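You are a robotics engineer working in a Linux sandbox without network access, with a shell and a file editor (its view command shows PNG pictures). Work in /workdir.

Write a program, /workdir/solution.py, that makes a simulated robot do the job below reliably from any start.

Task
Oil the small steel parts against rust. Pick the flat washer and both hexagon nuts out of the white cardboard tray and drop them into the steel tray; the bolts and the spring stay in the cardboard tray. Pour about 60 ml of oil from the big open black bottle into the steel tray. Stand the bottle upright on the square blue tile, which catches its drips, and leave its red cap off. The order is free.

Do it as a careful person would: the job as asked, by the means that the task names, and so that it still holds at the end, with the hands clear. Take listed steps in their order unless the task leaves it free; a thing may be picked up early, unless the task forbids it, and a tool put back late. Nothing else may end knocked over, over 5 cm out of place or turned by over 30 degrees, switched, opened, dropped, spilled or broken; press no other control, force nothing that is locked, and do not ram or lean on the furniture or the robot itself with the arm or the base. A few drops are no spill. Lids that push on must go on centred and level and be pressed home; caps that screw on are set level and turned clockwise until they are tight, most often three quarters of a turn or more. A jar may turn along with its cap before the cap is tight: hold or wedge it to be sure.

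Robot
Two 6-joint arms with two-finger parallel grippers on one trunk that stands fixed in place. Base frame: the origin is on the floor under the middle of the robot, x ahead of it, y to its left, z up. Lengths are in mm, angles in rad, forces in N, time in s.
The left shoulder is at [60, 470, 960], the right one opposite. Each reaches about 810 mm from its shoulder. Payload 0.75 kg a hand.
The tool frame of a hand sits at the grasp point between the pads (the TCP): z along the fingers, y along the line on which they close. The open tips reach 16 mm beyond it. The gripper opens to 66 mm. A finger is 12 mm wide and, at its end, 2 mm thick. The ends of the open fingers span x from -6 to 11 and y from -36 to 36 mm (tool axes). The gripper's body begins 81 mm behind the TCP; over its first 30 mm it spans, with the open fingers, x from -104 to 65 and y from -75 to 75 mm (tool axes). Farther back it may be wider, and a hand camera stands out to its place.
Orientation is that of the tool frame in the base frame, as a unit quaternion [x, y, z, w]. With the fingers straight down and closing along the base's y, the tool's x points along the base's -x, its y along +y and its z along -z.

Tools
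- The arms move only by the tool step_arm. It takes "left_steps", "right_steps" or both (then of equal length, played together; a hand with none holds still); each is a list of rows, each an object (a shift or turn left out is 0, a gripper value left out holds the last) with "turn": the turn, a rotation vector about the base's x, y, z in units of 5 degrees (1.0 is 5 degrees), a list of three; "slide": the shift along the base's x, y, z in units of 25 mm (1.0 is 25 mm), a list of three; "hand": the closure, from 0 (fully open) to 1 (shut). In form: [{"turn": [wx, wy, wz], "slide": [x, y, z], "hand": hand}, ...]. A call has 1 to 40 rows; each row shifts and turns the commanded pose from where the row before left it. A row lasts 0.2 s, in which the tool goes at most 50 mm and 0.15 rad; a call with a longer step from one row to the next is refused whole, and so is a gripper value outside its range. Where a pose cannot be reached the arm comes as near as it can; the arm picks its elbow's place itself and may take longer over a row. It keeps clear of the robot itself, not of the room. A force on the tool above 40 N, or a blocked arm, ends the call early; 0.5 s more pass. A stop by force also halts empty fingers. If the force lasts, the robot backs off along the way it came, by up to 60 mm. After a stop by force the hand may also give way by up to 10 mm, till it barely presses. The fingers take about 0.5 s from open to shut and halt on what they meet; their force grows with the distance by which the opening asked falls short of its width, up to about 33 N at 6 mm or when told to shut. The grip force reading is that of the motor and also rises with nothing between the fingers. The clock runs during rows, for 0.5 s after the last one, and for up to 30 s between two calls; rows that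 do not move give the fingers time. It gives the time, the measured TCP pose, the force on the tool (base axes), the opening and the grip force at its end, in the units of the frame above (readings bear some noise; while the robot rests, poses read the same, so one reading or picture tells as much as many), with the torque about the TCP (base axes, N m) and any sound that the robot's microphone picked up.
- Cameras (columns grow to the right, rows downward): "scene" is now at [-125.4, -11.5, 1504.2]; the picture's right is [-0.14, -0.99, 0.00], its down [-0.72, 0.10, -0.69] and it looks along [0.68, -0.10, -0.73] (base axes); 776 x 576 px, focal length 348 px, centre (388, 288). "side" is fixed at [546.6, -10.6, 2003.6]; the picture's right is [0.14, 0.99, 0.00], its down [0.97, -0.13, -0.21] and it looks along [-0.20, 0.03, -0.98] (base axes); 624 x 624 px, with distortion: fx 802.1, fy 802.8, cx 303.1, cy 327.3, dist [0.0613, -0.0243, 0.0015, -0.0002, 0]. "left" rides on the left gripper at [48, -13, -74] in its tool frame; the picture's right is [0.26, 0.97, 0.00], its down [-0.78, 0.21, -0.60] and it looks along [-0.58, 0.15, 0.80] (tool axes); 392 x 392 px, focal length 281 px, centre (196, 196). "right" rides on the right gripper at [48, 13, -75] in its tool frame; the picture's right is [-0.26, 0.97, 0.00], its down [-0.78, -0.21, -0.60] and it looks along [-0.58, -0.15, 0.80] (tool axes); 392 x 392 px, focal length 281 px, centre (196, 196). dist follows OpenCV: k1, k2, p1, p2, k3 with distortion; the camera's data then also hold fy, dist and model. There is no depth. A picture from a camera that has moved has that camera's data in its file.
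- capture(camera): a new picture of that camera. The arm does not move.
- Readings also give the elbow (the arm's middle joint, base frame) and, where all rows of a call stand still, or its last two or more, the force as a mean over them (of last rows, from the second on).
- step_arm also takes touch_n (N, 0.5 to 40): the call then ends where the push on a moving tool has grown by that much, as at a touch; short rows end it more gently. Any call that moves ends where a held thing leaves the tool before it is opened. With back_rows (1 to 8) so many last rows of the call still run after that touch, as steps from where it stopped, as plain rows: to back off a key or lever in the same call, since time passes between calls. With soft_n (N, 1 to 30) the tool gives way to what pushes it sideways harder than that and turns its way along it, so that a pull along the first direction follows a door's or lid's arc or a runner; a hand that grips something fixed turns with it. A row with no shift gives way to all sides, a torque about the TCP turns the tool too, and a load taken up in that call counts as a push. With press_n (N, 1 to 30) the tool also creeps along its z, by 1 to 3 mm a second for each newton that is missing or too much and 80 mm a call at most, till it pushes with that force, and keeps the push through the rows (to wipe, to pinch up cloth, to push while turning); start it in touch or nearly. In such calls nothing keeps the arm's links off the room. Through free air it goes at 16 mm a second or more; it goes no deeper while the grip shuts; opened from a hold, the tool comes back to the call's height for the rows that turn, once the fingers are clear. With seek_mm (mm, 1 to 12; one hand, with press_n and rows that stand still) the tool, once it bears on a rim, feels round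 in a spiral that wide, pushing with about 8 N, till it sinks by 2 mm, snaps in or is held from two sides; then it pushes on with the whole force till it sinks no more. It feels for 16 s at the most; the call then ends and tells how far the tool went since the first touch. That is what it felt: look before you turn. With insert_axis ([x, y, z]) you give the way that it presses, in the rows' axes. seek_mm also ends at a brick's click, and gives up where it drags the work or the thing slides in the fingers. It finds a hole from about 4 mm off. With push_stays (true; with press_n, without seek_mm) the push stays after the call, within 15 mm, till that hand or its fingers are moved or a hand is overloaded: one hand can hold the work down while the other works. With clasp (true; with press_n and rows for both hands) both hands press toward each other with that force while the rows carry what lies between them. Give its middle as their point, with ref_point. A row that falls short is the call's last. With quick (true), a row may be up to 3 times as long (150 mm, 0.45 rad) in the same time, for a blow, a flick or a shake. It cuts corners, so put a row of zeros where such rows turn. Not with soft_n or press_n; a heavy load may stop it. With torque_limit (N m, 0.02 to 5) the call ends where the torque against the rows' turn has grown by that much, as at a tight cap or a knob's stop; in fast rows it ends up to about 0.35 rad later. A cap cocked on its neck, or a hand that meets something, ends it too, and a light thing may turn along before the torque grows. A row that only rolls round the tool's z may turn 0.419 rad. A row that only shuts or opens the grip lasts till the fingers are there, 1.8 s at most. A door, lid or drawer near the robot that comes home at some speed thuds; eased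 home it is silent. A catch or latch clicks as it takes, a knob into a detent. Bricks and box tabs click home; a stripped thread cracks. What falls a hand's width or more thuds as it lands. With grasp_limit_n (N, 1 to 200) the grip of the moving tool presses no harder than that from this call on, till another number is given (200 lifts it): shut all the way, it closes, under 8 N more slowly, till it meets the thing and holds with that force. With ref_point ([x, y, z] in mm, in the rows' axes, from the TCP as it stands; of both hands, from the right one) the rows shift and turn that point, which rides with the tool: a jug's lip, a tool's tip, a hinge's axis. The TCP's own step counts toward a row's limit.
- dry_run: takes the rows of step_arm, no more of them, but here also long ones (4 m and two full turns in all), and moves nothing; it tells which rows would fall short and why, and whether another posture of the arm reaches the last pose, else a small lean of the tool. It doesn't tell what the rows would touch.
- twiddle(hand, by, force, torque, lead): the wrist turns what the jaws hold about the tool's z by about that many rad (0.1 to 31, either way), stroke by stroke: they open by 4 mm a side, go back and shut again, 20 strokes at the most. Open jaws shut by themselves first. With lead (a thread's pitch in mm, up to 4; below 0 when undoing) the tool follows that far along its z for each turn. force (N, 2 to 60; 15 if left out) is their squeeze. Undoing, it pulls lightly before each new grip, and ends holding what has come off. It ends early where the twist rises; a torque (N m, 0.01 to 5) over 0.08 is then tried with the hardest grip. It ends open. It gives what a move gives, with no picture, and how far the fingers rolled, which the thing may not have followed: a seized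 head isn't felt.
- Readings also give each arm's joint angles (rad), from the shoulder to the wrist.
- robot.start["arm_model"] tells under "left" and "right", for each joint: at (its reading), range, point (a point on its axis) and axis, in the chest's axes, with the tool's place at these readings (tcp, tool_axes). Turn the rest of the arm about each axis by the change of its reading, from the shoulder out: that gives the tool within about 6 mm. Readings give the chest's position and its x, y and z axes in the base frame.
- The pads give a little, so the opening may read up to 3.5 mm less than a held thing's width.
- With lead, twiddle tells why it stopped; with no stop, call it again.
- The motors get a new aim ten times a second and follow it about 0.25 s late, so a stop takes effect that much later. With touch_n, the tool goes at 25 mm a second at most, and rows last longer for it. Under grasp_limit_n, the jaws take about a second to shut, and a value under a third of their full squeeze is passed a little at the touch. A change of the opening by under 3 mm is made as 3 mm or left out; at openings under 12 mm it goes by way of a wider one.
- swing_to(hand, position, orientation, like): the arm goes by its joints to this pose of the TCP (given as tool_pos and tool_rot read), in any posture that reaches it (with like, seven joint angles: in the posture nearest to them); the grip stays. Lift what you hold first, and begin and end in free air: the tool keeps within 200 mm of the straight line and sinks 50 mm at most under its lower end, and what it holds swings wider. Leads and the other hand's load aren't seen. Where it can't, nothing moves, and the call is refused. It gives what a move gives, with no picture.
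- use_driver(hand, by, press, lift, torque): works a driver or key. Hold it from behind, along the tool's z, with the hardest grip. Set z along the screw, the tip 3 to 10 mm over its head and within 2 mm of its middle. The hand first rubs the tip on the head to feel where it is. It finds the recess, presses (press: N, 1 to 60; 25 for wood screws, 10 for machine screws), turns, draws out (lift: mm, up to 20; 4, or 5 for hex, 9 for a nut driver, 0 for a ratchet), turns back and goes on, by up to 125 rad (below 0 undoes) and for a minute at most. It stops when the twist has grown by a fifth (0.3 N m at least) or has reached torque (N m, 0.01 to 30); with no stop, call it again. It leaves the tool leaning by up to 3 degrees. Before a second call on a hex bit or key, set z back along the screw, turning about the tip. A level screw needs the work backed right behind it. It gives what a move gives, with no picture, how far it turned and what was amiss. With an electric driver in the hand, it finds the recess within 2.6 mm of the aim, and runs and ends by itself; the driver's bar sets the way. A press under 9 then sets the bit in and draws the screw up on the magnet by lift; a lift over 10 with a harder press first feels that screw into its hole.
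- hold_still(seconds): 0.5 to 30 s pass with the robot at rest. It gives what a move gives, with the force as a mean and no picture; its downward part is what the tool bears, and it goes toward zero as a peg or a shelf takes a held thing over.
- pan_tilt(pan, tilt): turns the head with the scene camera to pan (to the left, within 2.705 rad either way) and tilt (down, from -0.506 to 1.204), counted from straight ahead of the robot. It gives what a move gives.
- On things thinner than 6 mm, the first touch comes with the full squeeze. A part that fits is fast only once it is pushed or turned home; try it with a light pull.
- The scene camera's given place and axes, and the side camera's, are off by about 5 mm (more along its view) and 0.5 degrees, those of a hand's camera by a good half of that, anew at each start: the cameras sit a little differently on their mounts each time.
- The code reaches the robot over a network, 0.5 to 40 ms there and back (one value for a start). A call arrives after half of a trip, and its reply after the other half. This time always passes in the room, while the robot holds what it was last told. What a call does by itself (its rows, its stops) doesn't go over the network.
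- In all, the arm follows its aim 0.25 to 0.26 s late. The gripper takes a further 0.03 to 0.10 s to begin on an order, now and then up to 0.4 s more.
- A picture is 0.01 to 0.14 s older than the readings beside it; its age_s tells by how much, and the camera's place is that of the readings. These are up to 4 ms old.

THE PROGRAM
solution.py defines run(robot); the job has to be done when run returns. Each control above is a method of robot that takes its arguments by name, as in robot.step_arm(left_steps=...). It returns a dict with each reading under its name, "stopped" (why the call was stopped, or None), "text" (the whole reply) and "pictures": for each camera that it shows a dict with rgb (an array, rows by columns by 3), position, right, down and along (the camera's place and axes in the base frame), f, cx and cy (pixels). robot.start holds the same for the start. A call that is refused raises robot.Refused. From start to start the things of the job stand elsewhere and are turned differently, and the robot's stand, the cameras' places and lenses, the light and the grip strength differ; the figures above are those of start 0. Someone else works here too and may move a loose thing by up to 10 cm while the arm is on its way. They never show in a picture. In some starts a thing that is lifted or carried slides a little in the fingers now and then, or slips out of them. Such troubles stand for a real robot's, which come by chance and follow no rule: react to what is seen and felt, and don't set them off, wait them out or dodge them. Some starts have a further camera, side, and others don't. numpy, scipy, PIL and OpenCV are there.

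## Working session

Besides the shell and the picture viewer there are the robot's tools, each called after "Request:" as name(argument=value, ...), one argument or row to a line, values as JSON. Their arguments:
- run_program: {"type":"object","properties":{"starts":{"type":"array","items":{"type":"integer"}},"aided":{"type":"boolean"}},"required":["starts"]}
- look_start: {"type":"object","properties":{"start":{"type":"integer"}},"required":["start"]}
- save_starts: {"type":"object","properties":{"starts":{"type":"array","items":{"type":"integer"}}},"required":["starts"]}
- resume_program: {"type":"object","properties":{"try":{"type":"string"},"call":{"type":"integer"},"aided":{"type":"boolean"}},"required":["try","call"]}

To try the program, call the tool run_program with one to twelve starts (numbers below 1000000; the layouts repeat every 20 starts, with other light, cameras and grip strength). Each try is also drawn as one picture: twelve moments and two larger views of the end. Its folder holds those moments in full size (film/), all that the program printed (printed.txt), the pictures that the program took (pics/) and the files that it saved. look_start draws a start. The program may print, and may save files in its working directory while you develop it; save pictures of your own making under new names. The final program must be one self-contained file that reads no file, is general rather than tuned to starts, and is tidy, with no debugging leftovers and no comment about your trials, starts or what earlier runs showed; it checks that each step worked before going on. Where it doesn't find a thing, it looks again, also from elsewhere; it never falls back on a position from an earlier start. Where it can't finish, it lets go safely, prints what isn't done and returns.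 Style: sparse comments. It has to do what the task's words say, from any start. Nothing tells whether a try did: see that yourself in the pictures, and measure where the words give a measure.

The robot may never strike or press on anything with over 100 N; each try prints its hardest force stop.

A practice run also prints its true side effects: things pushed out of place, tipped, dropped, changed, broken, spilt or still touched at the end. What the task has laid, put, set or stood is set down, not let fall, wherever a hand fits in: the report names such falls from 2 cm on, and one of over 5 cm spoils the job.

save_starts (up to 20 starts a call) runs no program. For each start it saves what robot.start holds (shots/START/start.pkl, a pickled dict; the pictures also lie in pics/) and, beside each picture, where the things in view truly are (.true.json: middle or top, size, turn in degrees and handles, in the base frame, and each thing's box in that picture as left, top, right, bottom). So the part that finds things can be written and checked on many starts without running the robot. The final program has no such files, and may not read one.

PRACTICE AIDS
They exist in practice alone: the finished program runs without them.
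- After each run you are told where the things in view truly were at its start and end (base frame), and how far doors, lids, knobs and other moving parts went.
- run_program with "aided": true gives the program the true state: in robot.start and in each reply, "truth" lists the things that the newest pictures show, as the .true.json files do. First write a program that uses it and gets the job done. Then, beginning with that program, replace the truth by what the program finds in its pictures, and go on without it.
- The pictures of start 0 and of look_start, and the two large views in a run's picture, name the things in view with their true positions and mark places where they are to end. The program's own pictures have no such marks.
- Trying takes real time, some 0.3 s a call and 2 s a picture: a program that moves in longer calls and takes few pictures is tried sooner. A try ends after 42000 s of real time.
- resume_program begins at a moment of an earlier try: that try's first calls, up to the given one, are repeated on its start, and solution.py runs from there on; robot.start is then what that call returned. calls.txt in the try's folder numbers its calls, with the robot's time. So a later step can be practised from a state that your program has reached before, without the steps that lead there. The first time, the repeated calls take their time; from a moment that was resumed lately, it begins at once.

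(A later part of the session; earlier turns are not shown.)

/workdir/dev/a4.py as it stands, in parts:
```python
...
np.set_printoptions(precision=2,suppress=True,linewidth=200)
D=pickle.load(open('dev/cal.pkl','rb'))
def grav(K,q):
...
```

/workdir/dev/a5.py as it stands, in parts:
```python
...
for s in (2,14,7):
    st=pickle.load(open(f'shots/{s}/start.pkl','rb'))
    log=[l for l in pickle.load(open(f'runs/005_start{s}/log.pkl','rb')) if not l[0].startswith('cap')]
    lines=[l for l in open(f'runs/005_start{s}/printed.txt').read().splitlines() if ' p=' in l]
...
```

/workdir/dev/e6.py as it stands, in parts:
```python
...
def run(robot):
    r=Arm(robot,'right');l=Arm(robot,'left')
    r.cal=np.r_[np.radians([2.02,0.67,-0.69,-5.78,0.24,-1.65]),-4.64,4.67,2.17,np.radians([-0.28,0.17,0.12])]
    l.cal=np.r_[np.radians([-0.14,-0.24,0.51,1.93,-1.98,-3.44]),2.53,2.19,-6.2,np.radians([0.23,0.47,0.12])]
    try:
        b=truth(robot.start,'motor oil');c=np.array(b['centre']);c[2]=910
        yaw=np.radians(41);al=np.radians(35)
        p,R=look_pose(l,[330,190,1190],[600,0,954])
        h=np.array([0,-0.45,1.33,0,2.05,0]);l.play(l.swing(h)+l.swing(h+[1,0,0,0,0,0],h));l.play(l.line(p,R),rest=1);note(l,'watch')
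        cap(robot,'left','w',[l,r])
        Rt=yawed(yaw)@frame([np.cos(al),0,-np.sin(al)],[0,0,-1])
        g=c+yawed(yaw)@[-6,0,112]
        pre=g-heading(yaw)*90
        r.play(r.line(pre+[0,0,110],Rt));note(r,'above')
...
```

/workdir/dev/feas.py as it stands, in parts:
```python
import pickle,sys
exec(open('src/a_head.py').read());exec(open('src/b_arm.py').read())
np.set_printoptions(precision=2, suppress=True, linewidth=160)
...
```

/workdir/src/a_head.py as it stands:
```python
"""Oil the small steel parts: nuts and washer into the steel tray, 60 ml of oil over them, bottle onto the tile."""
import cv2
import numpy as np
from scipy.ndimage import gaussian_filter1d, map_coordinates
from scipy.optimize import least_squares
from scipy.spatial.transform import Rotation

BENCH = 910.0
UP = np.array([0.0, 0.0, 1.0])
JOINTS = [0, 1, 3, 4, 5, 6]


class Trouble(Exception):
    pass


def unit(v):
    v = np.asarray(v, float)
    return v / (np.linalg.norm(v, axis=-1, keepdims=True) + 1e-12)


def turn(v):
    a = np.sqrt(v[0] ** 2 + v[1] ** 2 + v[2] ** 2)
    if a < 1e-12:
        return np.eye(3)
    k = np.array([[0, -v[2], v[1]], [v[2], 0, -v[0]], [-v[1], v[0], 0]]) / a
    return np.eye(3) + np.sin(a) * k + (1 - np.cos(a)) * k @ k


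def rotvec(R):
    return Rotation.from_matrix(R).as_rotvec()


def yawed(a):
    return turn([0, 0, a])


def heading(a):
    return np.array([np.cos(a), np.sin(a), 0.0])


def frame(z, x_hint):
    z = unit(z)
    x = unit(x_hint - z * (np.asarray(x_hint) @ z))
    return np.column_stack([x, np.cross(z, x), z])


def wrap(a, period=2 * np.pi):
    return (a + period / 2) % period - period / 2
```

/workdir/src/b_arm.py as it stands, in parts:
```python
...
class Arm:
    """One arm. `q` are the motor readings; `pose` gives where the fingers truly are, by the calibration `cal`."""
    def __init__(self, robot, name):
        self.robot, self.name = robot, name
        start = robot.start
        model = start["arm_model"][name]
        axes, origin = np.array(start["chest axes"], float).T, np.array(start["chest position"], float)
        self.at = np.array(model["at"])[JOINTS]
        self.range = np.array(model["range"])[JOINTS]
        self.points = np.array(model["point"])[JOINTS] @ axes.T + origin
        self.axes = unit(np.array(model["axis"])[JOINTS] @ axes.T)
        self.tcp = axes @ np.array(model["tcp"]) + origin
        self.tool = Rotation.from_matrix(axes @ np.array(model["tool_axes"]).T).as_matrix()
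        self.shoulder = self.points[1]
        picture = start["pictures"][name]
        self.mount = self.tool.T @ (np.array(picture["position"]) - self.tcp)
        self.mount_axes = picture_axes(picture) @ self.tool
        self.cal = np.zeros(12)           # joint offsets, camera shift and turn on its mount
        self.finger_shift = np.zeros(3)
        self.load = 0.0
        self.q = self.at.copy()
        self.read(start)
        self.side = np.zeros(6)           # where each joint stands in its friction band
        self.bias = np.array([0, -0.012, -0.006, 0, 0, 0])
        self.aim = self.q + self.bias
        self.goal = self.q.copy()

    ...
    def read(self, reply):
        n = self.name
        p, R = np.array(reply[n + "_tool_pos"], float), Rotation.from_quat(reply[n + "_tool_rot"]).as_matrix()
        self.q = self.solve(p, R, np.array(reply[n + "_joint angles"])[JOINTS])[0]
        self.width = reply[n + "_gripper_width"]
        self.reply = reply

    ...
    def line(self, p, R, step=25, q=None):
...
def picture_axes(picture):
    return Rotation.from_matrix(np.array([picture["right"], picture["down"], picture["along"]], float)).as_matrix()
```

```bash
cd /workdir
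cat > dev/b1.py <<'EOF'
import pickle,sys,json,glob
exec(open('src/a_head.py').read());exec(open('src/b_arm.py').read())
BOT={}
for s in range(20):
    for f in glob.glob(f'shots/{s}/pics/*.true.json'):
        for t in json.load(open(f))['things']:
            if 'motor oil' in t['name']: BOT[s]=(*t['centre'][:2],t['yaw'])
D=pickle.load(open('dev/cal.pkl','rb'))
V=[]
for s in D:
    log=pickle.load(open(f'runs/005_start{s}/log.pkl','rb'))
    pics=[list(c['pictures'].values())[0] for t,c in log if t.startswith('cap')]
    for d in D[s]:
        pic=[p for p in pics if np.allclose(p['position'],d['C0'])][0]
        if np.median(abs(d['res']))>0.4 or d['sd'][:3].max()>1.5: continue
        b=BOT[s];q=(np.array([[b[0],b[1],z] for z in(920,1020,1133)])-d['C'])@d['A'].T;uv=q[:,:2]/q[:,2:]*281+196
        if (q[:,2]>0).all() and ((uv>20)&(uv<372)).all(1)[1:].all(): V.append(dict(s=s,rgb=pic['rgb'],C=d['C'],A=d['A'],f=pic['f'],b=b,p=d['p'],R=d['R'],pic=pic))
print(BOT,len(V));pickle.dump(V,open('dev/botviews.pkl','wb'))
# warp each view onto the bottle's upright plane that faces the camera
ims=[]
for v in V:
    c=np.array([*v['b'][:2],910.]);d=c-v['C'];az=np.arctan2(d[1],d[0]);rel=np.degrees(wrap(az-np.radians(v['b'][2]),np.pi))
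    u=heading(np.radians(v['b'][2]+(0 if abs(rel)>45 else 90)))
    X,Z=np.meshgrid(np.arange(-80,80,.5),np.arange(250,-20,-.5));P=c+X[...,None]*u+Z[...,None]*UP
    q=(P-v['C'])@v['A'].T;uv=np.float32(q[...,:2]/q[...,2:]*v['f']+195.5)
    m=cv2.remap(v['rgb'],uv[...,0],uv[...,1],cv2.INTER_CUBIC)[...,::-1];m=np.uint8(255*(m/255.)**0.6).copy()
    for z in range(0,240,20): cv2.line(m,(155,500-2*z),(165,500-2*z),(0,255,255),1)
    cv2.putText(m,'%d rel %.0f el %.0f'%(v['s'],rel,np.degrees(np.arctan2(v['C'][2]-1020,np.hypot(*d[:2])))),(3,14),0,0.5,(0,255,255),1);ims.append(m)
ims+=[ims[0]*0]*(-len(ims)%6)
cv2.imwrite('v/m.png',np.vstack([np.hstack(ims[k:k+6]) for k in range(0,min(18,len(ims)),6)]))
EOF
python3 dev/b1.py
```

```text
{0: (543.0, -85.0, -148.0), 1: (500.0, -184.0, 161.0), 2: (479.0, -160.0, -139.0), 3: (511.0, -106.0, -72.0), 4: (537.0, -149.0, -31.0), 5: (493.0, -70.0, -86.0), 6: (541.0, -194.0, 76.0), 7: (550.0, -181.0, -67.0), 8: (513.0, -154.0, -72.0), 9: (503.0, -65.0, 168.0), 10: (492.0, -115.0, -74.0), 11: (499.0, -82.0, 159.0), 12: (600.0, -166.0, -33.0), 13: (577.0, -185.0, -32.0), 14: (575.0, -184.0, 13.0), 15: (482.0, -209.0, 1.0), 16: (529.0, -217.0, -5.0), 17: (505.0, -162.0, -98.0), 18: (522.0, -114.0, -109.0), 19: (523.0, -176.0, -38.0)} 16
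```

View /workdir/v/m.png

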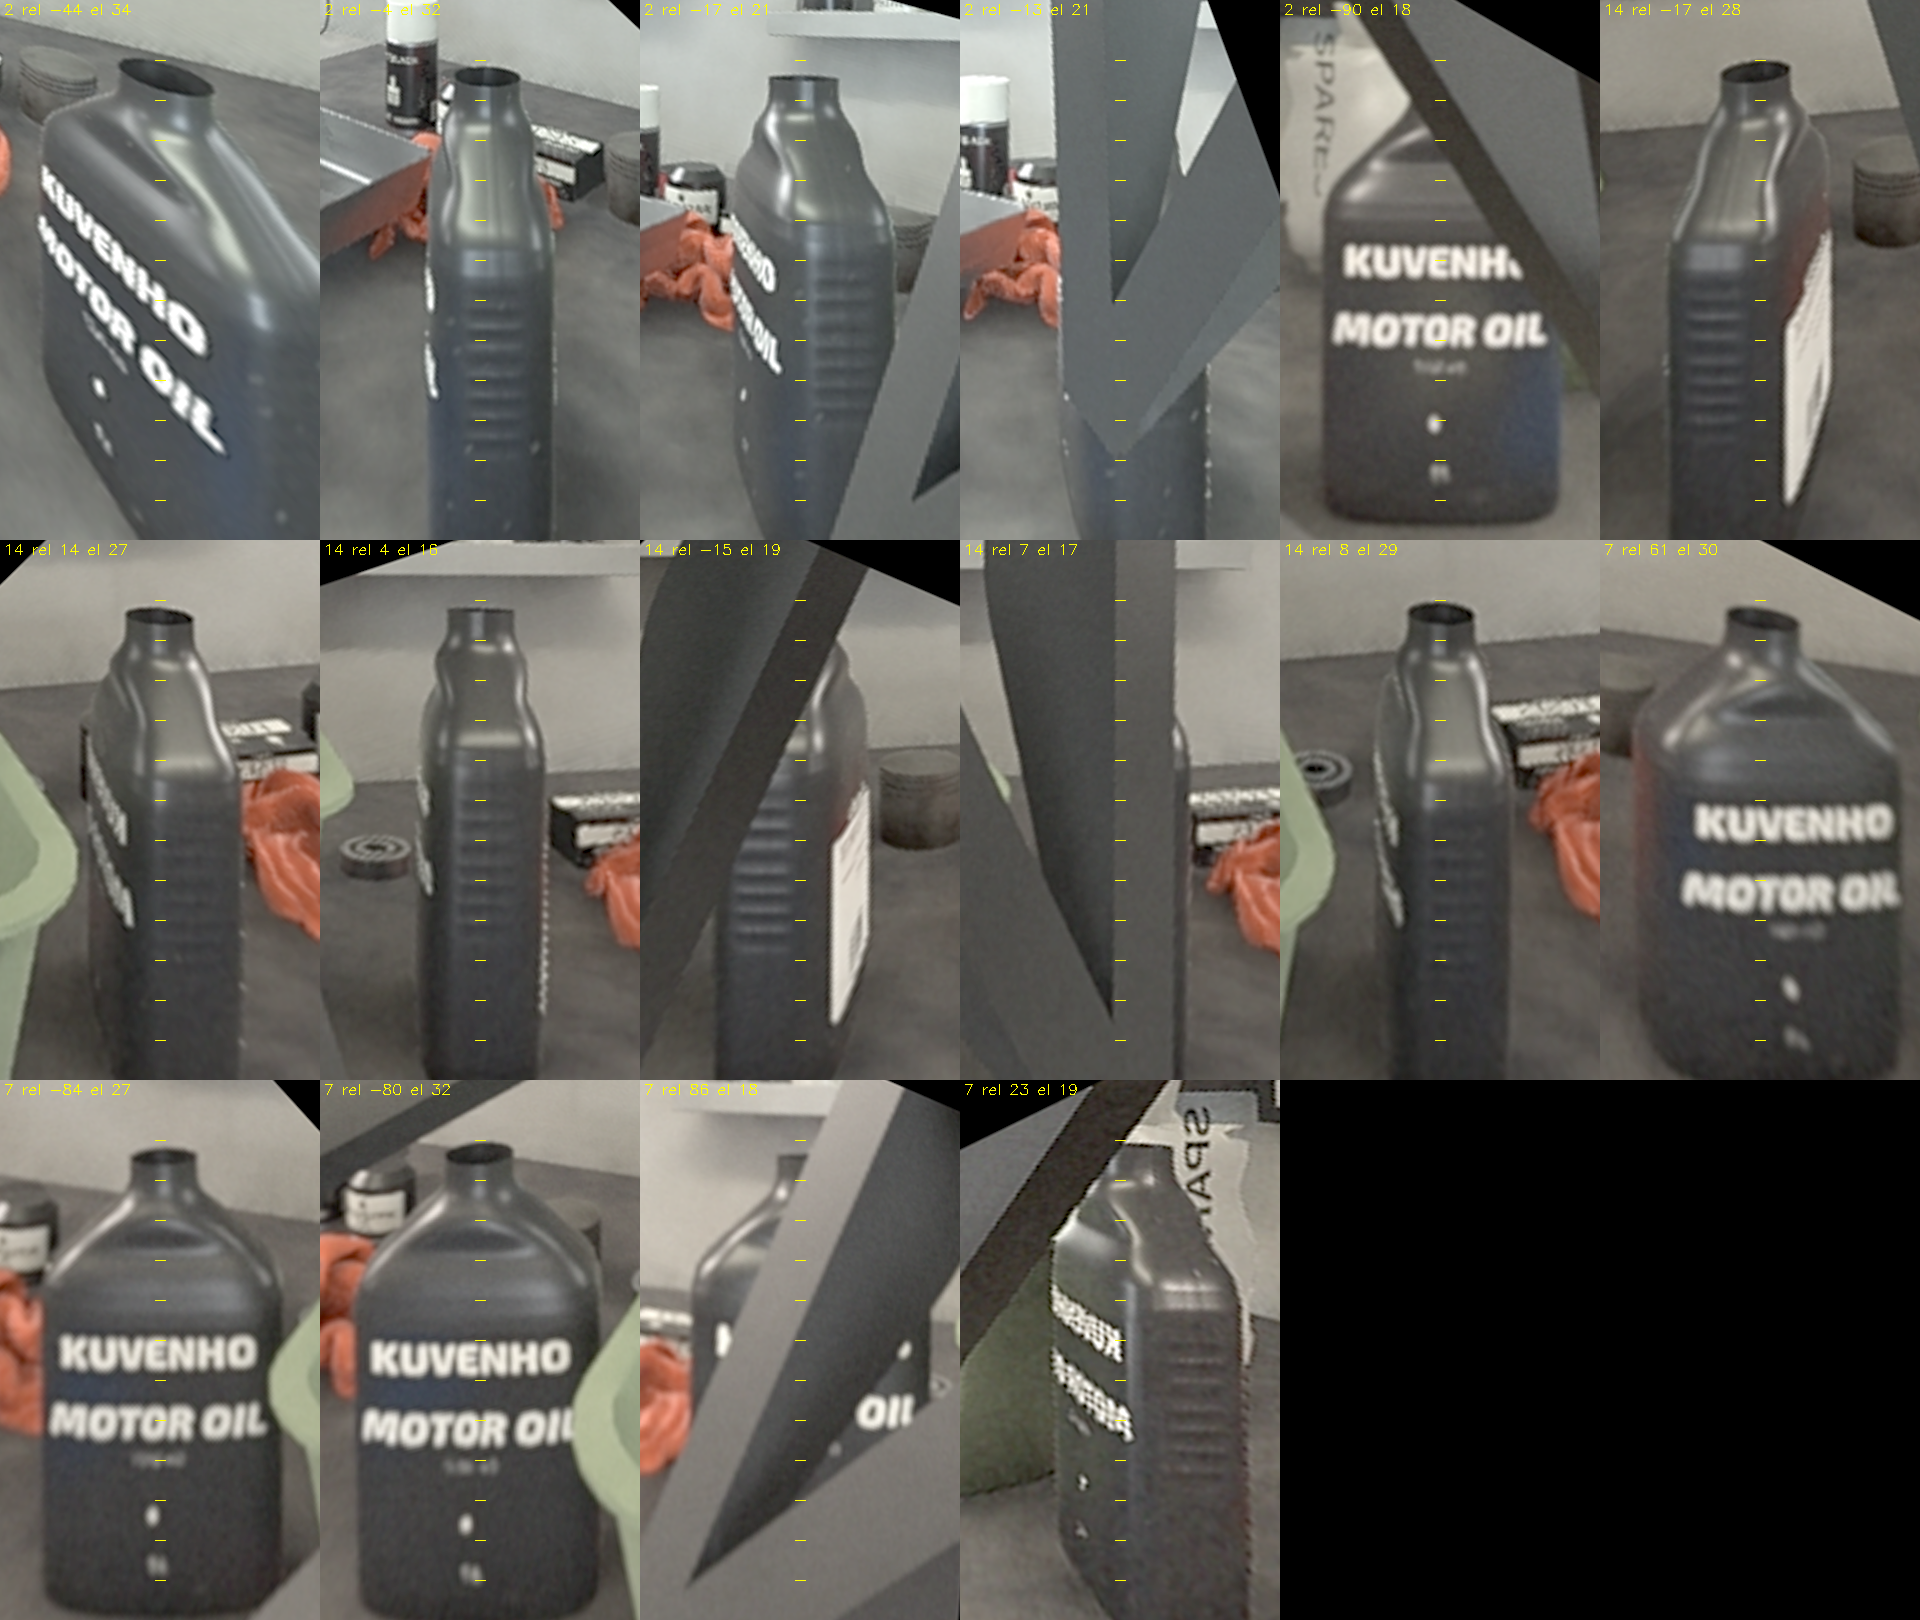

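```bash
cd /workdir && cat > dev/f1.py <<'EOF'
import pickle,cv2,numpy as np
ims=[];E={}
for h in('right','left'):
  for s in (2,14,7):
    log=pickle.load(open(f'runs/005_start{s}/log.pkl','rb'))
    P=[c['pictures'][h]['rgb'] for t,c in log if t.startswith('cap') and h in c['pictures']]
    G=np.array([np.log(p.astype(np.float32).mean(2)+10) for p in P])
    g=np.median([np.hypot(cv2.Sobel(x,-1,1,0),cv2.Sobel(x,-1,0,1)) for x in G],0)
    E[s,h]=G
    ims.append(cv2.resize(np.uint8(np.clip(g*200,0,255)),None,fx=1.6,fy=1.6,interpolation=cv2.INTER_CUBIC))
cv2.imwrite('v/m.png',np.vstack([np.hstack(ims[:3]),np.hstack(ims[3:])]))
EOF
python3 dev/f1.py
```

```text
(no output)
```

View /workdir/v/m.png

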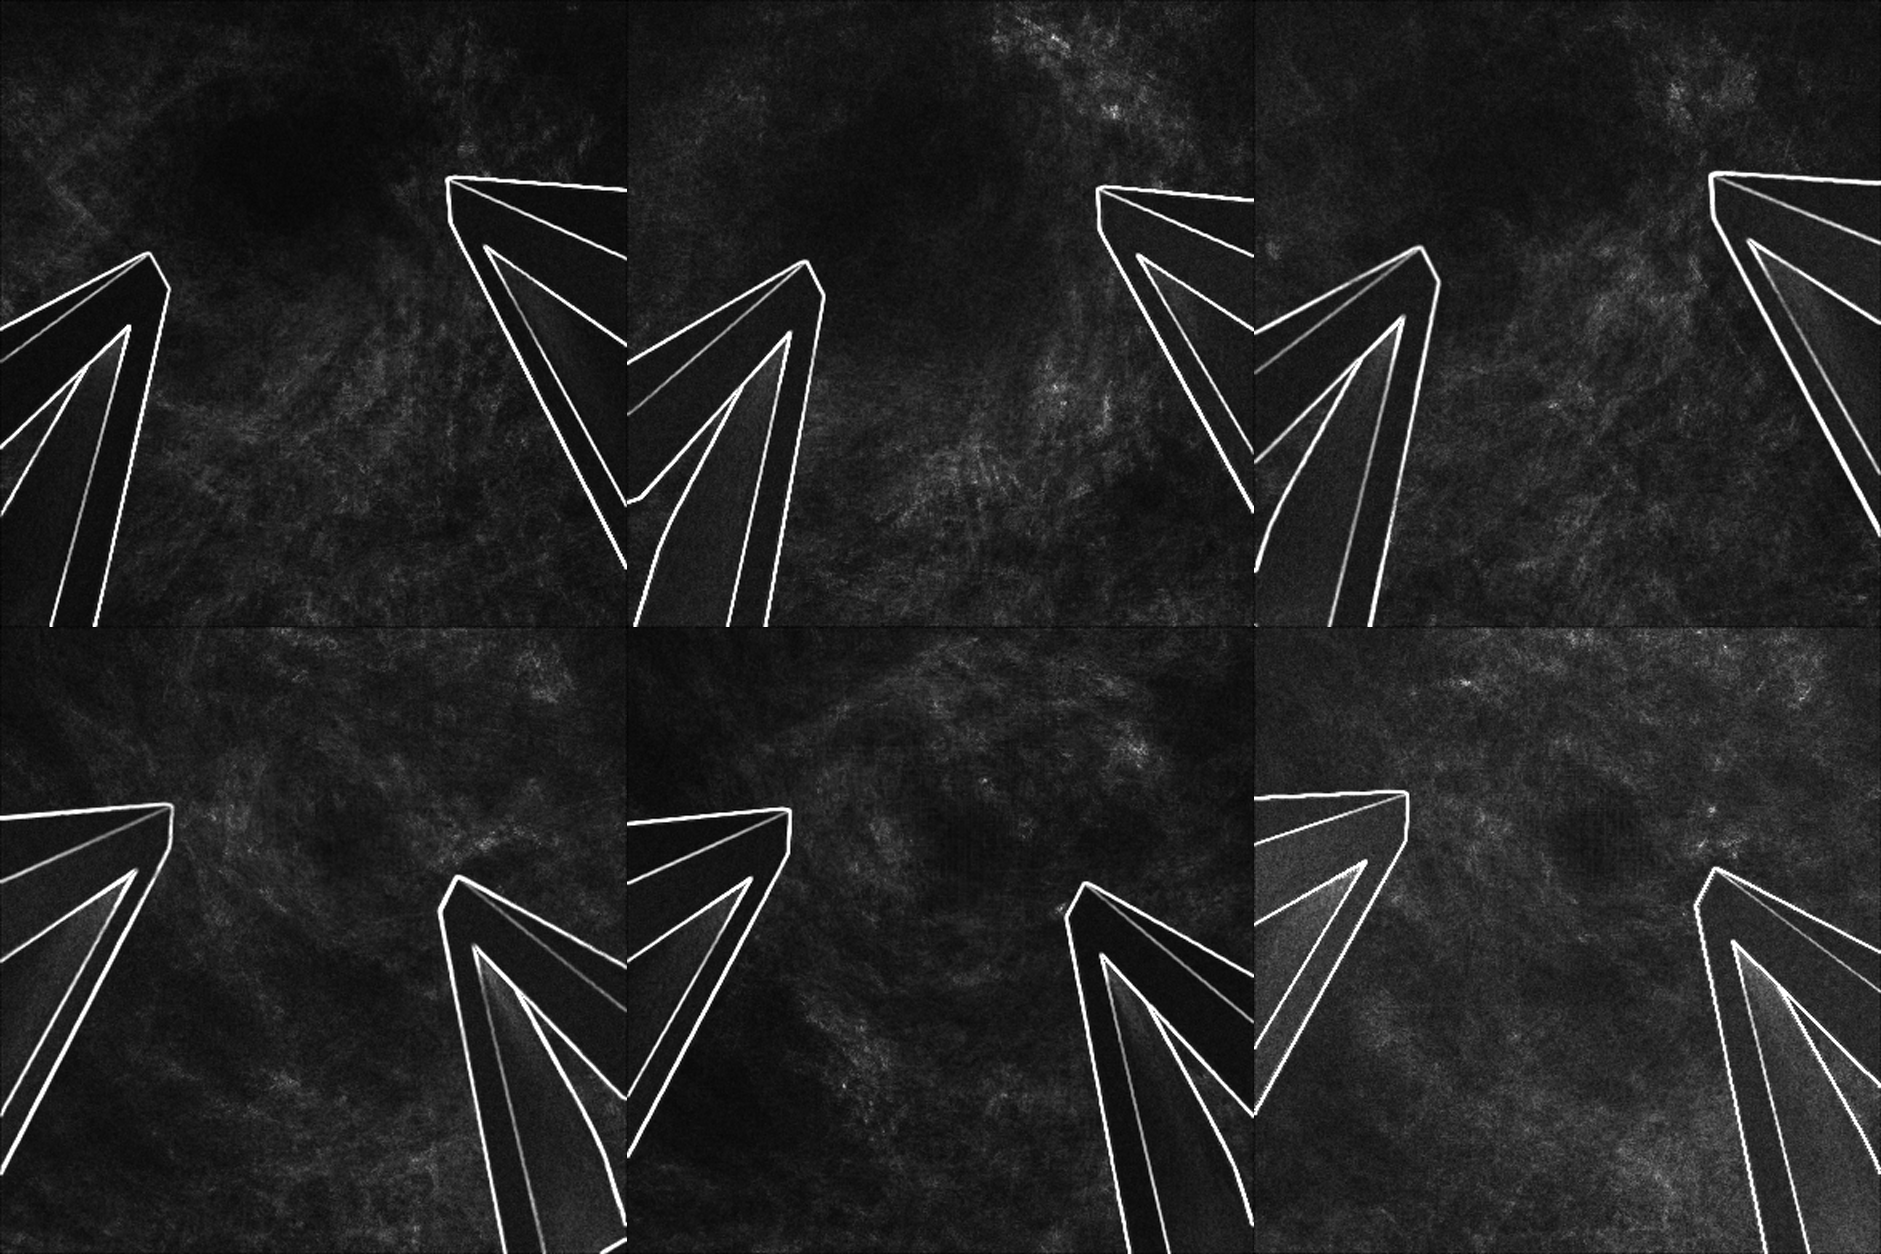

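```bash
cd /workdir && cat > dev/f2.py <<'EOF'
import pickle,sys
exec(open('src/a_head.py').read());exec(open('src/b_arm.py').read())
np.set_printoptions(precision=2, suppress=True, linewidth=160)
def gmap(P):
    G=np.array([np.log(p.astype(np.float32).mean(2)+10) for p in P])
    return np.median([np.hypot(cv2.Sobel(x,-1,1,0),cv2.Sobel(x,-1,0,1)) for x in G],0)
S=[]
for s in range(20):
  class Rb: start=pickle.load(open(f'shots/{s}/start.pkl','rb'))
  log=pickle.load(open(f'runs/005_start{s}/log.pkl','rb')) if s in(2,14,7) else None
  for h in('right','left'):
    a=Arm(Rb,h);pic=Rb.start['pictures'][h]
    P=[c['pictures'][h]['rgb'] for t,c in log if t.startswith('cap') and h in c['pictures']] if log else [pic['rgb']]
    S.append(dict(s=s,h=h,g=gmap(P),m=a.mount,A=a.mount_axes,f=pic['f'],w=Rb.start[h+'_gripper_width'],good=bool(log)))
    if s<3: print(s,h,a.mount,a.mount_axes.ravel(),pic['f'],pic['cx'])
def lines(t,w):
    xa,xb,zt,yo,d1x,d1y,d2x,d2y,d3x,xk,zk,d4,d5=t
    A=np.array([xa,0,zt]);B=np.array([xb,0,zt]);K=np.array([xk,d2y*(zt-zk),zk]);O=A+[0,yo,0]
    L=[(O,O+45*np.array([d1x,d1y,-1])),(A,A+50*np.array([d2x,d2y,-1])),(B,B+70*np.array([d3x,d2y,-1])),(A,B),(K,K+35*np.array([d4,d2y,-1])),(K,K+50*np.array([d5,d2y,-1]))]
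    L=np.array(L)+[0,w/2,0];L=np.vstack([L,L*[1,-1,1]])
    u=np.linspace(.12,.88,8)[:,None]
    return (L[:,:1]+u*(L[:,1:]-L[:,:1])).reshape(-1,3),np.repeat(unit(L[:,1]-L[:,0]),8,0)
def pr(d,x,P):
    q=(P-d['m']-x[:3])@(turn(np.radians(x[3:]))@d['A']).T
    return q[:,:2]/q[:,2:]*d['f']+195.5
# first model from hand-read corners of set (2,right), scale 1.6
d=[d for d in S if d['s']==2 and d['h']=='right'][0]
px=np.array([[(449,178),(626,190)],[(449,179),(626,259)],[(451,222),(626,567)],[(449,179),(451,222)],[(485,246),(626,342)],[(485,246),(626,504)],
 [(149,253),(0,329)],[(149,254),(0,361)],[(169,289),(95,626)],[(149,254),(169,289)],[(129,326),(0,446)],[(129,326),(51,626)]])/1.6-0.2
nn=np.repeat(unit((px[:,1]-px[:,0])[:,::-1]*[1,-1]),8,0);p0=np.repeat(px[:,0],8,0)
t0=np.array([8,-4.5,16,1,.42,.35,.42,.08,-.28,0,0,.3,-.2])
r=least_squares(lambda x:np.r_[((pr(d,x[13:],lines(x[:13],66)[0])-p0)*nn).sum(1),x[13:16]/3,x[16:]/.3,(x[2]-16)*10],np.r_[t0,np.zeros(6)]);t=r.x[:13];print(t,r.x[13:],np.abs(r.fun).mean())
def meas(d,x,t,rng):
    P,D=lines(t,d['w']);uv=pr(d,x,P);n=unit((pr(d,x,P+D)-uv)[:,::-1]*[1,-1]);s=np.arange(-rng,rng+.01,.25)
    v=0
    for k in(-2,-1,0,1,2):
        xy=uv[:,None]+s[:,None]*n[:,None]+k*(n[:,::-1]*[1,-1])[:,None];v=v+map_coordinates(d['g'],[xy[...,1],xy[...,0]],order=1)/5
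    v=gaussian_filter1d(v,2.5,axis=1);k=v.argmax(1);ok=(uv>3).all(1)&(uv<388).all(1)&(k>0)&(k<len(s)-1)&(v.max(1)>0.2)
    return ok,uv+s[k,None]*n,n
for d in S:
    G=cv2.GaussianBlur(np.minimum(d['g'],.8).astype(np.float32),(0,0),1.5);P=lines(t,d['w'])[0]
    g=np.arange(-9,9.1,.6);X=np.stack(np.meshgrid(g,g,g),-1).reshape(-1,3)
    q=(P[None]-d['m']-X[:,None])@d['A'].T;uv=np.int32(q[...,:2]/q[...,2:]*d['f']+196);ins=(uv>=0).all(-1)&(uv<392).all(-1);uv=np.clip(uv,0,391)
    d['x']=np.r_[X[((G[uv[...,1],uv[...,0]]*ins).sum(1)/ins.sum(1)).argmax()],0,0,0]
for rng in(4,3,2,2):
    M=[meas(d,d['x'],t,rng) for d in S]
    def f(x):
        o=[]
        for i,(d,(ok,uv,n)) in enumerate(zip(S,M)):
            y=x[13+6*i:19+6*i];e=((pr(d,y,lines(x[:13],d['w'])[0])-uv)*n).sum(1)*ok
            o+=[e/np.sqrt(1+np.abs(e)/.5)/.3,y[:3]/3,y[3:]/.3]
        return np.concatenate(o)
    sp=np.zeros((102*len(S),13+6*len(S)));sp[:,:13]=1
    for i in range(len(S)): sp[102*i:102*i+102,13+6*i:19+6*i]=1
    r=least_squares(f,np.r_[t,np.concatenate([d['x'] for d in S])],jac_sparsity=sp,x_scale='jac',max_nfev=30);t=r.x[:13]
    for i,d in enumerate(S): d['x']=r.x[13+6*i:19+6*i];d['e']=np.abs(r.fun[102*i:102*i+96])[M[i][0]]*.3
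print(np.round(t,3).tolist())
for d in S:
    if d['good']: print(d['s'],d['h'],d['x'],len(d['e']),np.median(d['e']).round(2))
X=np.array([d['x'] for d in S]);print(X.mean(0),X.std(0),[np.median(d['e']).round(2) for d in S][:14])
EOF
time python3 dev/f2.py
```

```text
0 right [ 49.57  11.74 -73.48] [-0.26  0.97  0.   -0.78 -0.21 -0.59 -0.57 -0.15  0.8 ] 281.3 196.0
0 left [ 47.33 -12.89 -73.47] [ 0.25  0.97 -0.   -0.78  0.2  -0.59 -0.57  0.15  0.8 ] 281.3 196.0
1 right [ 49.78  11.93 -73.5 ] [-0.26  0.97 -0.   -0.78 -0.21 -0.6  -0.58 -0.15  0.8 ] 281.3 196.0
1 left [ 47.9  -13.03 -74.05] [ 0.26  0.97 -0.   -0.78  0.2  -0.6  -0.58  0.15  0.8 ] 281.3 196.0
2 right [ 49.72  11.64 -73.63] [-0.26  0.97  0.   -0.78 -0.21 -0.59 -0.57 -0.15  0.8 ] 281.3 196.0
2 left [ 47.77 -13.24 -73.76] [ 0.26  0.97 -0.   -0.78  0.21 -0.59 -0.57  0.15  0.8 ] 281.3 196.0
[11.67  1.64 16.    0.59  0.23  0.37  0.2   0.08 -0.33  5.75 -2.47  0.22 -0.34] [ 0.    3.04  0.7  -0.06 -0.16 -0.14] 0.12320912028388485
[9.279, -0.801, 17.255, 1.555, 0.219, 0.369, 0.204, 0.078, -0.317, 3.433, -1.44, 0.216, -0.326]
2 right [-2.15  2.71  1.27 -0.03 -0.44 -0.19] 89 0.01
2 left [ 2.53  1.05 -3.01  0.22  0.33  0.18] 90 0.06
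7 right [-0.82  0.49 -2.25 -0.01 -0.26 -0.11] 89 0.03
7 left [-0.98  3.55  2.25  0.23  0.34 -0.16] 84 0.02
14 right [ 1.77 -1.89 -0.63 -0.38 -0.16 -0.31] 89 0.02
14 left [2.65 1.84 0.41 0.13 0.28 0.18] 88 0.03
[ 0.03  1.13  0.   -0.11 -0.03 -0.01] [2.26 1.76 2.4  0.18 0.31 0.27] [np.float64(0.19), np.float64(0.19), np.float64(0.19), np.float64(0.16), np.float64(0.01), np.float64(0.06), np.float64(0.19), np.float64(0.21), np.float64(0.03), np.float64(0.2), np.float64(0.2), np.float64(0.18), np.float64(0.03), np.float64(0.2)]
real	0m18.057s
user	0m16.714s
sys	0m1.093s
```

```bash
cd /workdir && cat > dev/s1.py <<'EOF'
import pickle,sys
exec(open('src/a_head.py').read());exec(open('src/b_arm.py').read())
ims=[]
for s in range(20):
    st=pickle.load(open(f'shots/{s}/start.pkl','rb'));p=st['pictures']['scene'];A=picture_axes(p)
    if s==2:
        for h in('left','right'):
            a=Arm(type('R',(),dict(start=st)),h);print(a.tcp,st[h+'_tool_pos'],np.degrees(rotvec(a.tool@Rotation.from_quat(st[h+'_tool_rot']).as_matrix().T)),a.at,a.q)
    q=A@(np.array([430,-50,980])-p['position']);u,v=np.int32(q[:2]/q[2]*p['f']+[p['cx'],p['cy']])
    m=p['rgb'][max(v-100,0):v+100,max(u-130,0):u+130,::-1];m=cv2.resize(m,(468,360),interpolation=cv2.INTER_CUBIC);cv2.putText(m,str(s),(3,14),0,0.6,(0,255,255),2);ims.append(m)
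cv2.imwrite('v/m.png',np.vstack([np.hstack(ims[k:k+4]) for k in range(0,20,4)]))
EOF
python3 dev/s1.py
```

```text
[ 300.3  470.6 1157.4] [300.2, 470.6, 1157.5] [-0.01157329  0.06874247 -0.02860092] [-2.44000e-03 -3.35980e-01  1.58685e+00  1.70000e-04  1.90066e+00
 -3.67000e-03] [-2.28025048e-03 -3.36944547e-01  1.58731057e+00 -3.40656198e-05
  1.89996379e+00 -3.07535622e-03]
[ 300.2 -470.2 1157.1] [300.2, -470.1, 1157.1] [0.01481282 0.05718967 0.08019301] [-0.00262 -0.33667  1.58825  0.00244  1.89979  0.00192] [-0.00200464 -0.33729997  1.58877818  0.00218808  1.89888913  0.00385403]
```

View /workdir/v/m.png

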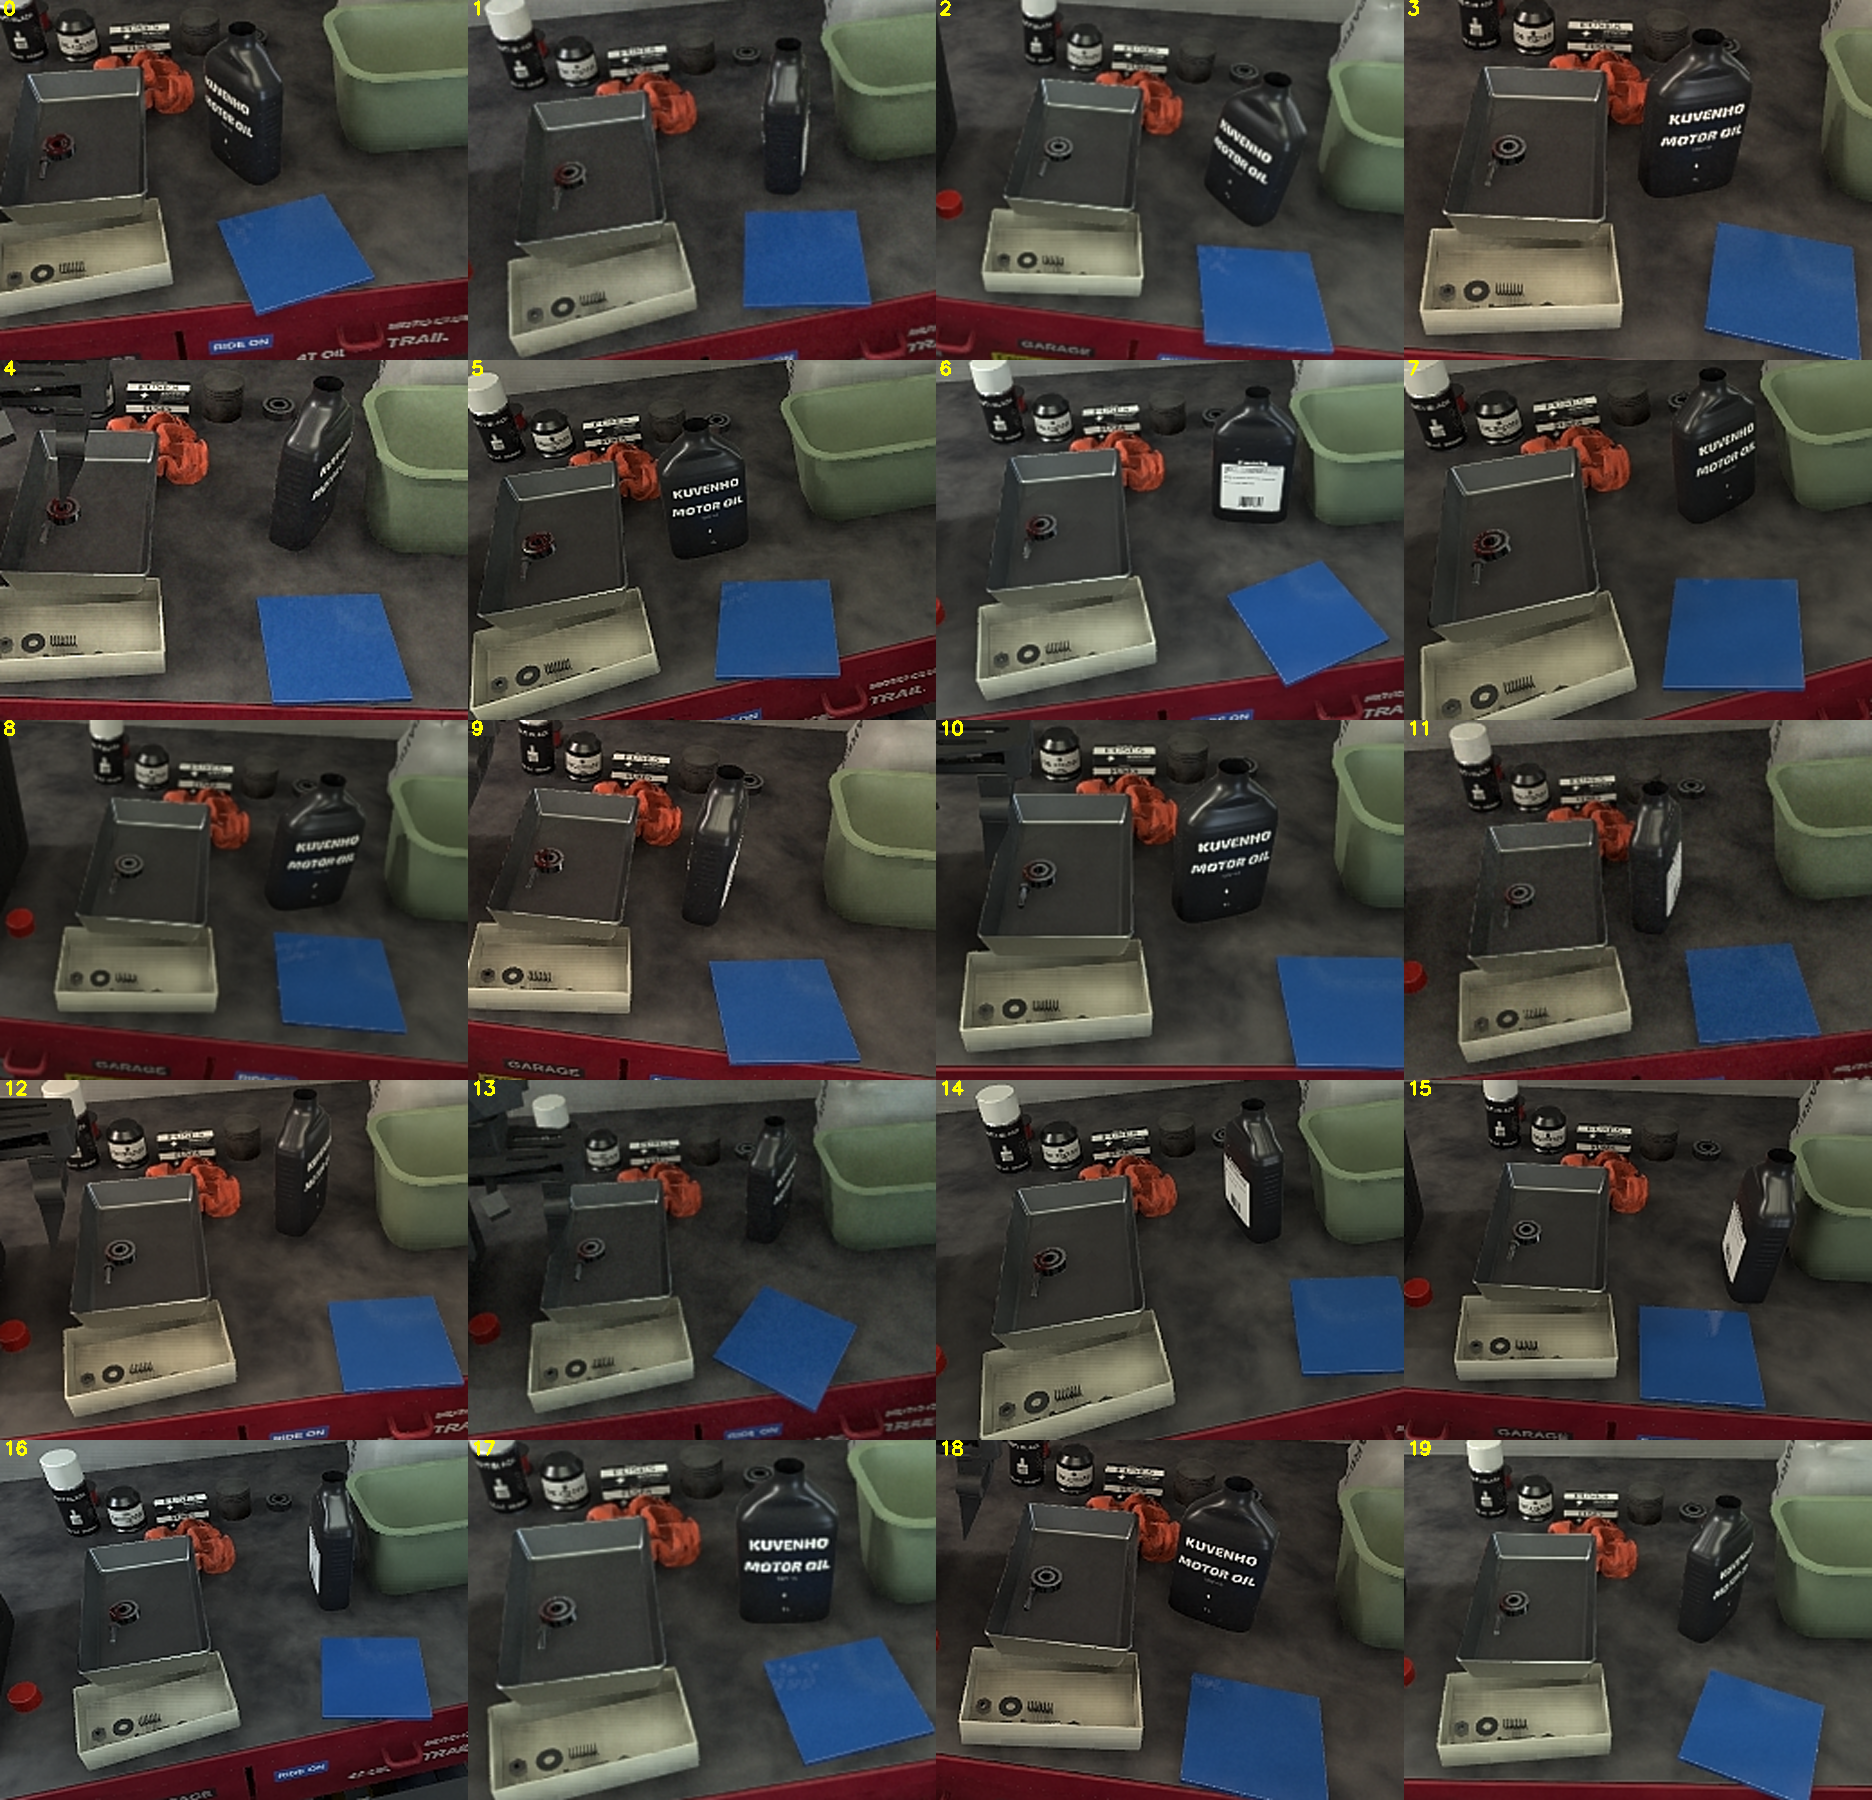

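```bash
cd /workdir && python3 - <<'EOF'
import pickle,numpy as np
np.set_printoptions(precision=2, suppress=True, linewidth=160)
D=pickle.load(open('dev/cal.pkl','rb'))
for s in D:
    for h in('right','left'):
        M=np.array([d['R'].T@(d['C0']-d['p']) for d in D[s] if d['h']==h]);A=np.array([(d['A0']@d['R']).ravel() for d in D[s] if d['h']==h])
        print(s,h,M.mean(0),M.std(0),A.mean(0).round(4).tolist(),A.std(0).max().round(4))
        if s==2: print(M[:6])
st=pickle.load(open('shots/2/start.pkl','rb'));print({k:v for k,v in st['pictures']['right'].items() if k!='rgb'}); print(st.keys())
EOF
```

```text
2 right [ 49.48  11.72 -73.5 ] [0.15 0.15 0.18] [-0.2569, 0.9664, -0.0012, -0.7757, -0.2069, -0.5962, -0.5764, -0.1522, 0.8029] 0.0017
[[ 49.25  11.48 -73.66]
 [ 49.42  11.62 -73.62]
 [ 49.57  12.07 -73.39]
 [ 49.59  11.79 -73.53]
 [ 49.29  11.82 -73.99]
 [ 49.56  11.68 -73.4 ]]
2 left [ 47.59 -13.2  -73.85] [0.15 0.16 0.13] [0.2564, 0.9666, 0.0004, -0.776, 0.2061, -0.5961, -0.5762, 0.1526, 0.8029] 0.0022
[[ 47.54 -13.25 -74.06]
 [ 47.67 -13.35 -73.83]
 [ 47.42 -13.14 -73.8 ]
 [ 47.94 -13.22 -73.94]
 [ 47.75 -13.37 -73.9 ]
 [ 47.47 -12.98 -74.14]]
14 right [ 49.49  11.69 -73.54] [0.18 0.18 0.11] [-0.2571, 0.9664, -0.0007, -0.7757, -0.2068, -0.5962, -0.5763, -0.1528, 0.8028] 0.001
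14 left [ 47.63 -13.15 -73.89] [0.15 0.18 0.14] [0.2551, 0.9669, 0.0001, -0.776, 0.2048, -0.5966, -0.5768, 0.1521, 0.8025] 0.0009
7 right [ 49.43  11.74 -73.58] [0.17 0.14 0.2 ] [-0.2563, 0.9666, -0.0002, -0.776, -0.2059, -0.5962, -0.5763, -0.1526, 0.8028] 0.0011
7 left [ 47.5  -13.25 -73.87] [0.15 0.17 0.15] [0.2565, 0.9665, 0.0003, -0.7759, 0.2061, -0.5962, -0.5763, 0.1527, 0.8028] 0.001
{'position': array([ 251.2, -458.5, 1231.2]), 'right': array([ 0.26,  0.97, -0.  ]), 'down': array([ 0.78, -0.21,  0.59]), 'along': array([ 0.57, -0.15, -0.81]), 'f': 281.3, 'cx': 196.0, 'cy': 196.0, 'age_s': 0.051}
dict_keys(['stopped', 'text', 'clock', 'left_tool_pos', 'left_tool_rot', 'left_force', 'left_torque', 'left_gripper_width', 'left_finger_force', 'left_joint angles', 'left_elbow', 'right_tool_pos', 'right_tool_rot', 'right_force', 'right_torque', 'right_gripper_width', 'right_finger_force', 'right_joint angles', 'right_elbow', 'chest position', 'chest axes', 'head pan, tilt', 'pictures', 'arm_model'])
```

```bash
cd /workdir && python3 - <<'EOF'
s=open('dev/f2.py').read()
s=s.replace("m=a.mount,A=a.mount_axes","m=np.array([48,13 if h=='right' else -13,-74.]),A=a.mount_axes").replace("max_nfev=30","max_nfev=60,tr_solver='lsmr',tr_options=dict(atol=1e-9,btol=1e-9,maxiter=2000)").replace("    if s<3: print","    if s<0: print").replace("for rng in(4,3,2,2):","for rng in(4,3,2,2,2):")
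s+="\nfor h in('left','right'): X=np.array([d['x'] for d in S if d['h']==h]);print(h,X.mean(0),X.std(0))\n"
open('dev/f2.py','w').write(s)
EOF
time python3 dev/f2.py; python3 - <<'EOF'
import pickle,sys
exec(open('/workdir/src/a_head.py').read());exec(open('/workdir/src/b_arm.py').read())
D=pickle.load(open('/workdir/dev/cal.pkl','rb'))
# rectify good views onto the steel tray's rim and floor planes
ims=[]
for s in (2,14):
    log=pickle.load(open(f'/workdir/runs/005_start{s}/log.pkl','rb'));pics=[list(c['pictures'].values())[0] for t,c in log if t.startswith('cap')]
    c=[]
    for d in D[s]:
        if np.median(abs(d['res']))>0.4 or d['sd'][:3].max()>1.0: continue
        q=(np.array([[400,20,954],[400,140,954],[600,20,954],[600,140,954]])-d['C'])@d['A'].T;uv=q[:,:2]/q[:,2:]*281+196
        c.append((((uv>10)&(uv<382)).all(1).sum()*100+d['C'][2]/10-np.hypot(d['C'][0]-490,d['C'][1]-80)/5,d))
    for _,d in sorted(c,key=lambda t:-t[0])[:3]:
        pic=[p for p in pics if np.allclose(p['position'],d['C0'])][0];col=[]
        for z in(996,954):
            Y,X=np.meshgrid(np.arange(180,-20,-.625),np.arange(640,340,-.625));q=(np.stack([X,Y,X*0+z],-1)-d['C'])@d['A'].T;uv=np.float32(q[...,:2]/q[...,2:]*281.3+195.5)
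            m=np.uint8(255*(cv2.remap(pic['rgb'],uv[...,0],uv[...,1],cv2.INTER_CUBIC)[...,::-1]/255.)**.6).copy()
            for a,b in((135,85),(125,75),(115,65)):
                for i in(-1,1):
                    for j in(-1,0,1): 
                        cv2.circle(m,(int((100-i*b)*1.6),int((150-j*90)*1.6)),1,(0,255,255),-1);cv2.circle(m,(int((100-j*50)*1.6),int((150-i*a)*1.6)),1,(0,255,255),-1)
            col.append(m)
        ims.append(np.vstack(col))
cv2.imwrite('/workdir/v/m.png',np.hstack(ims))
EOF
```

```text
[ 9.96 -0.07 16.    0.58  0.23  0.37  0.2   0.08 -0.33  4.03 -2.46  0.22 -0.34] [-0.    1.71  1.07 -0.06 -0.14 -0.14] 0.12070527227277905
[8.664, -1.41, 16.964, 1.55, 0.219, 0.368, 0.204, 0.078, -0.317, 2.811, -1.735, 0.216, -0.327]
2 right [-1.03  1.38  1.36 -0.   -0.43 -0.2 ] 89 0.01
2 left [ 1.72  0.79 -3.06  0.25  0.33  0.19] 91 0.06
7 right [ 0.1  -0.93 -2.   -0.01 -0.25 -0.12] 89 0.05
7 left [-2.23  3.31  2.09  0.25  0.34 -0.16] 84 0.01
14 right [ 2.58 -3.08 -0.23 -0.37 -0.15 -0.3 ] 89 0.03
14 left [1.68 1.82 0.41 0.14 0.29 0.17] 88 0.02
[ 0.    0.4   0.   -0.11 -0.02 -0.  ] [2.27 1.89 2.36 0.19 0.3  0.28] [np.float64(0.19), np.float64(0.2), np.float64(0.2), np.float64(0.17), np.float64(0.01), np.float64(0.06), np.float64(0.18), np.float64(0.23), np.float64(0.19), np.float64(0.2), np.float64(0.2), np.float64(0.2), np.float64(0.19), np.float64(0.2)]
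left [-0.54  1.22  0.1  -0.05  0.22  0.24] [2.31 1.51 2.88 0.2  0.17 0.18]
right [ 0.54 -0.41 -0.1  -0.17 -0.26 -0.24] [2.1  1.88 1.69 0.17 0.19 0.12]
real	0m16.255s
user	0m14.325s
sys	0m1.170s
```

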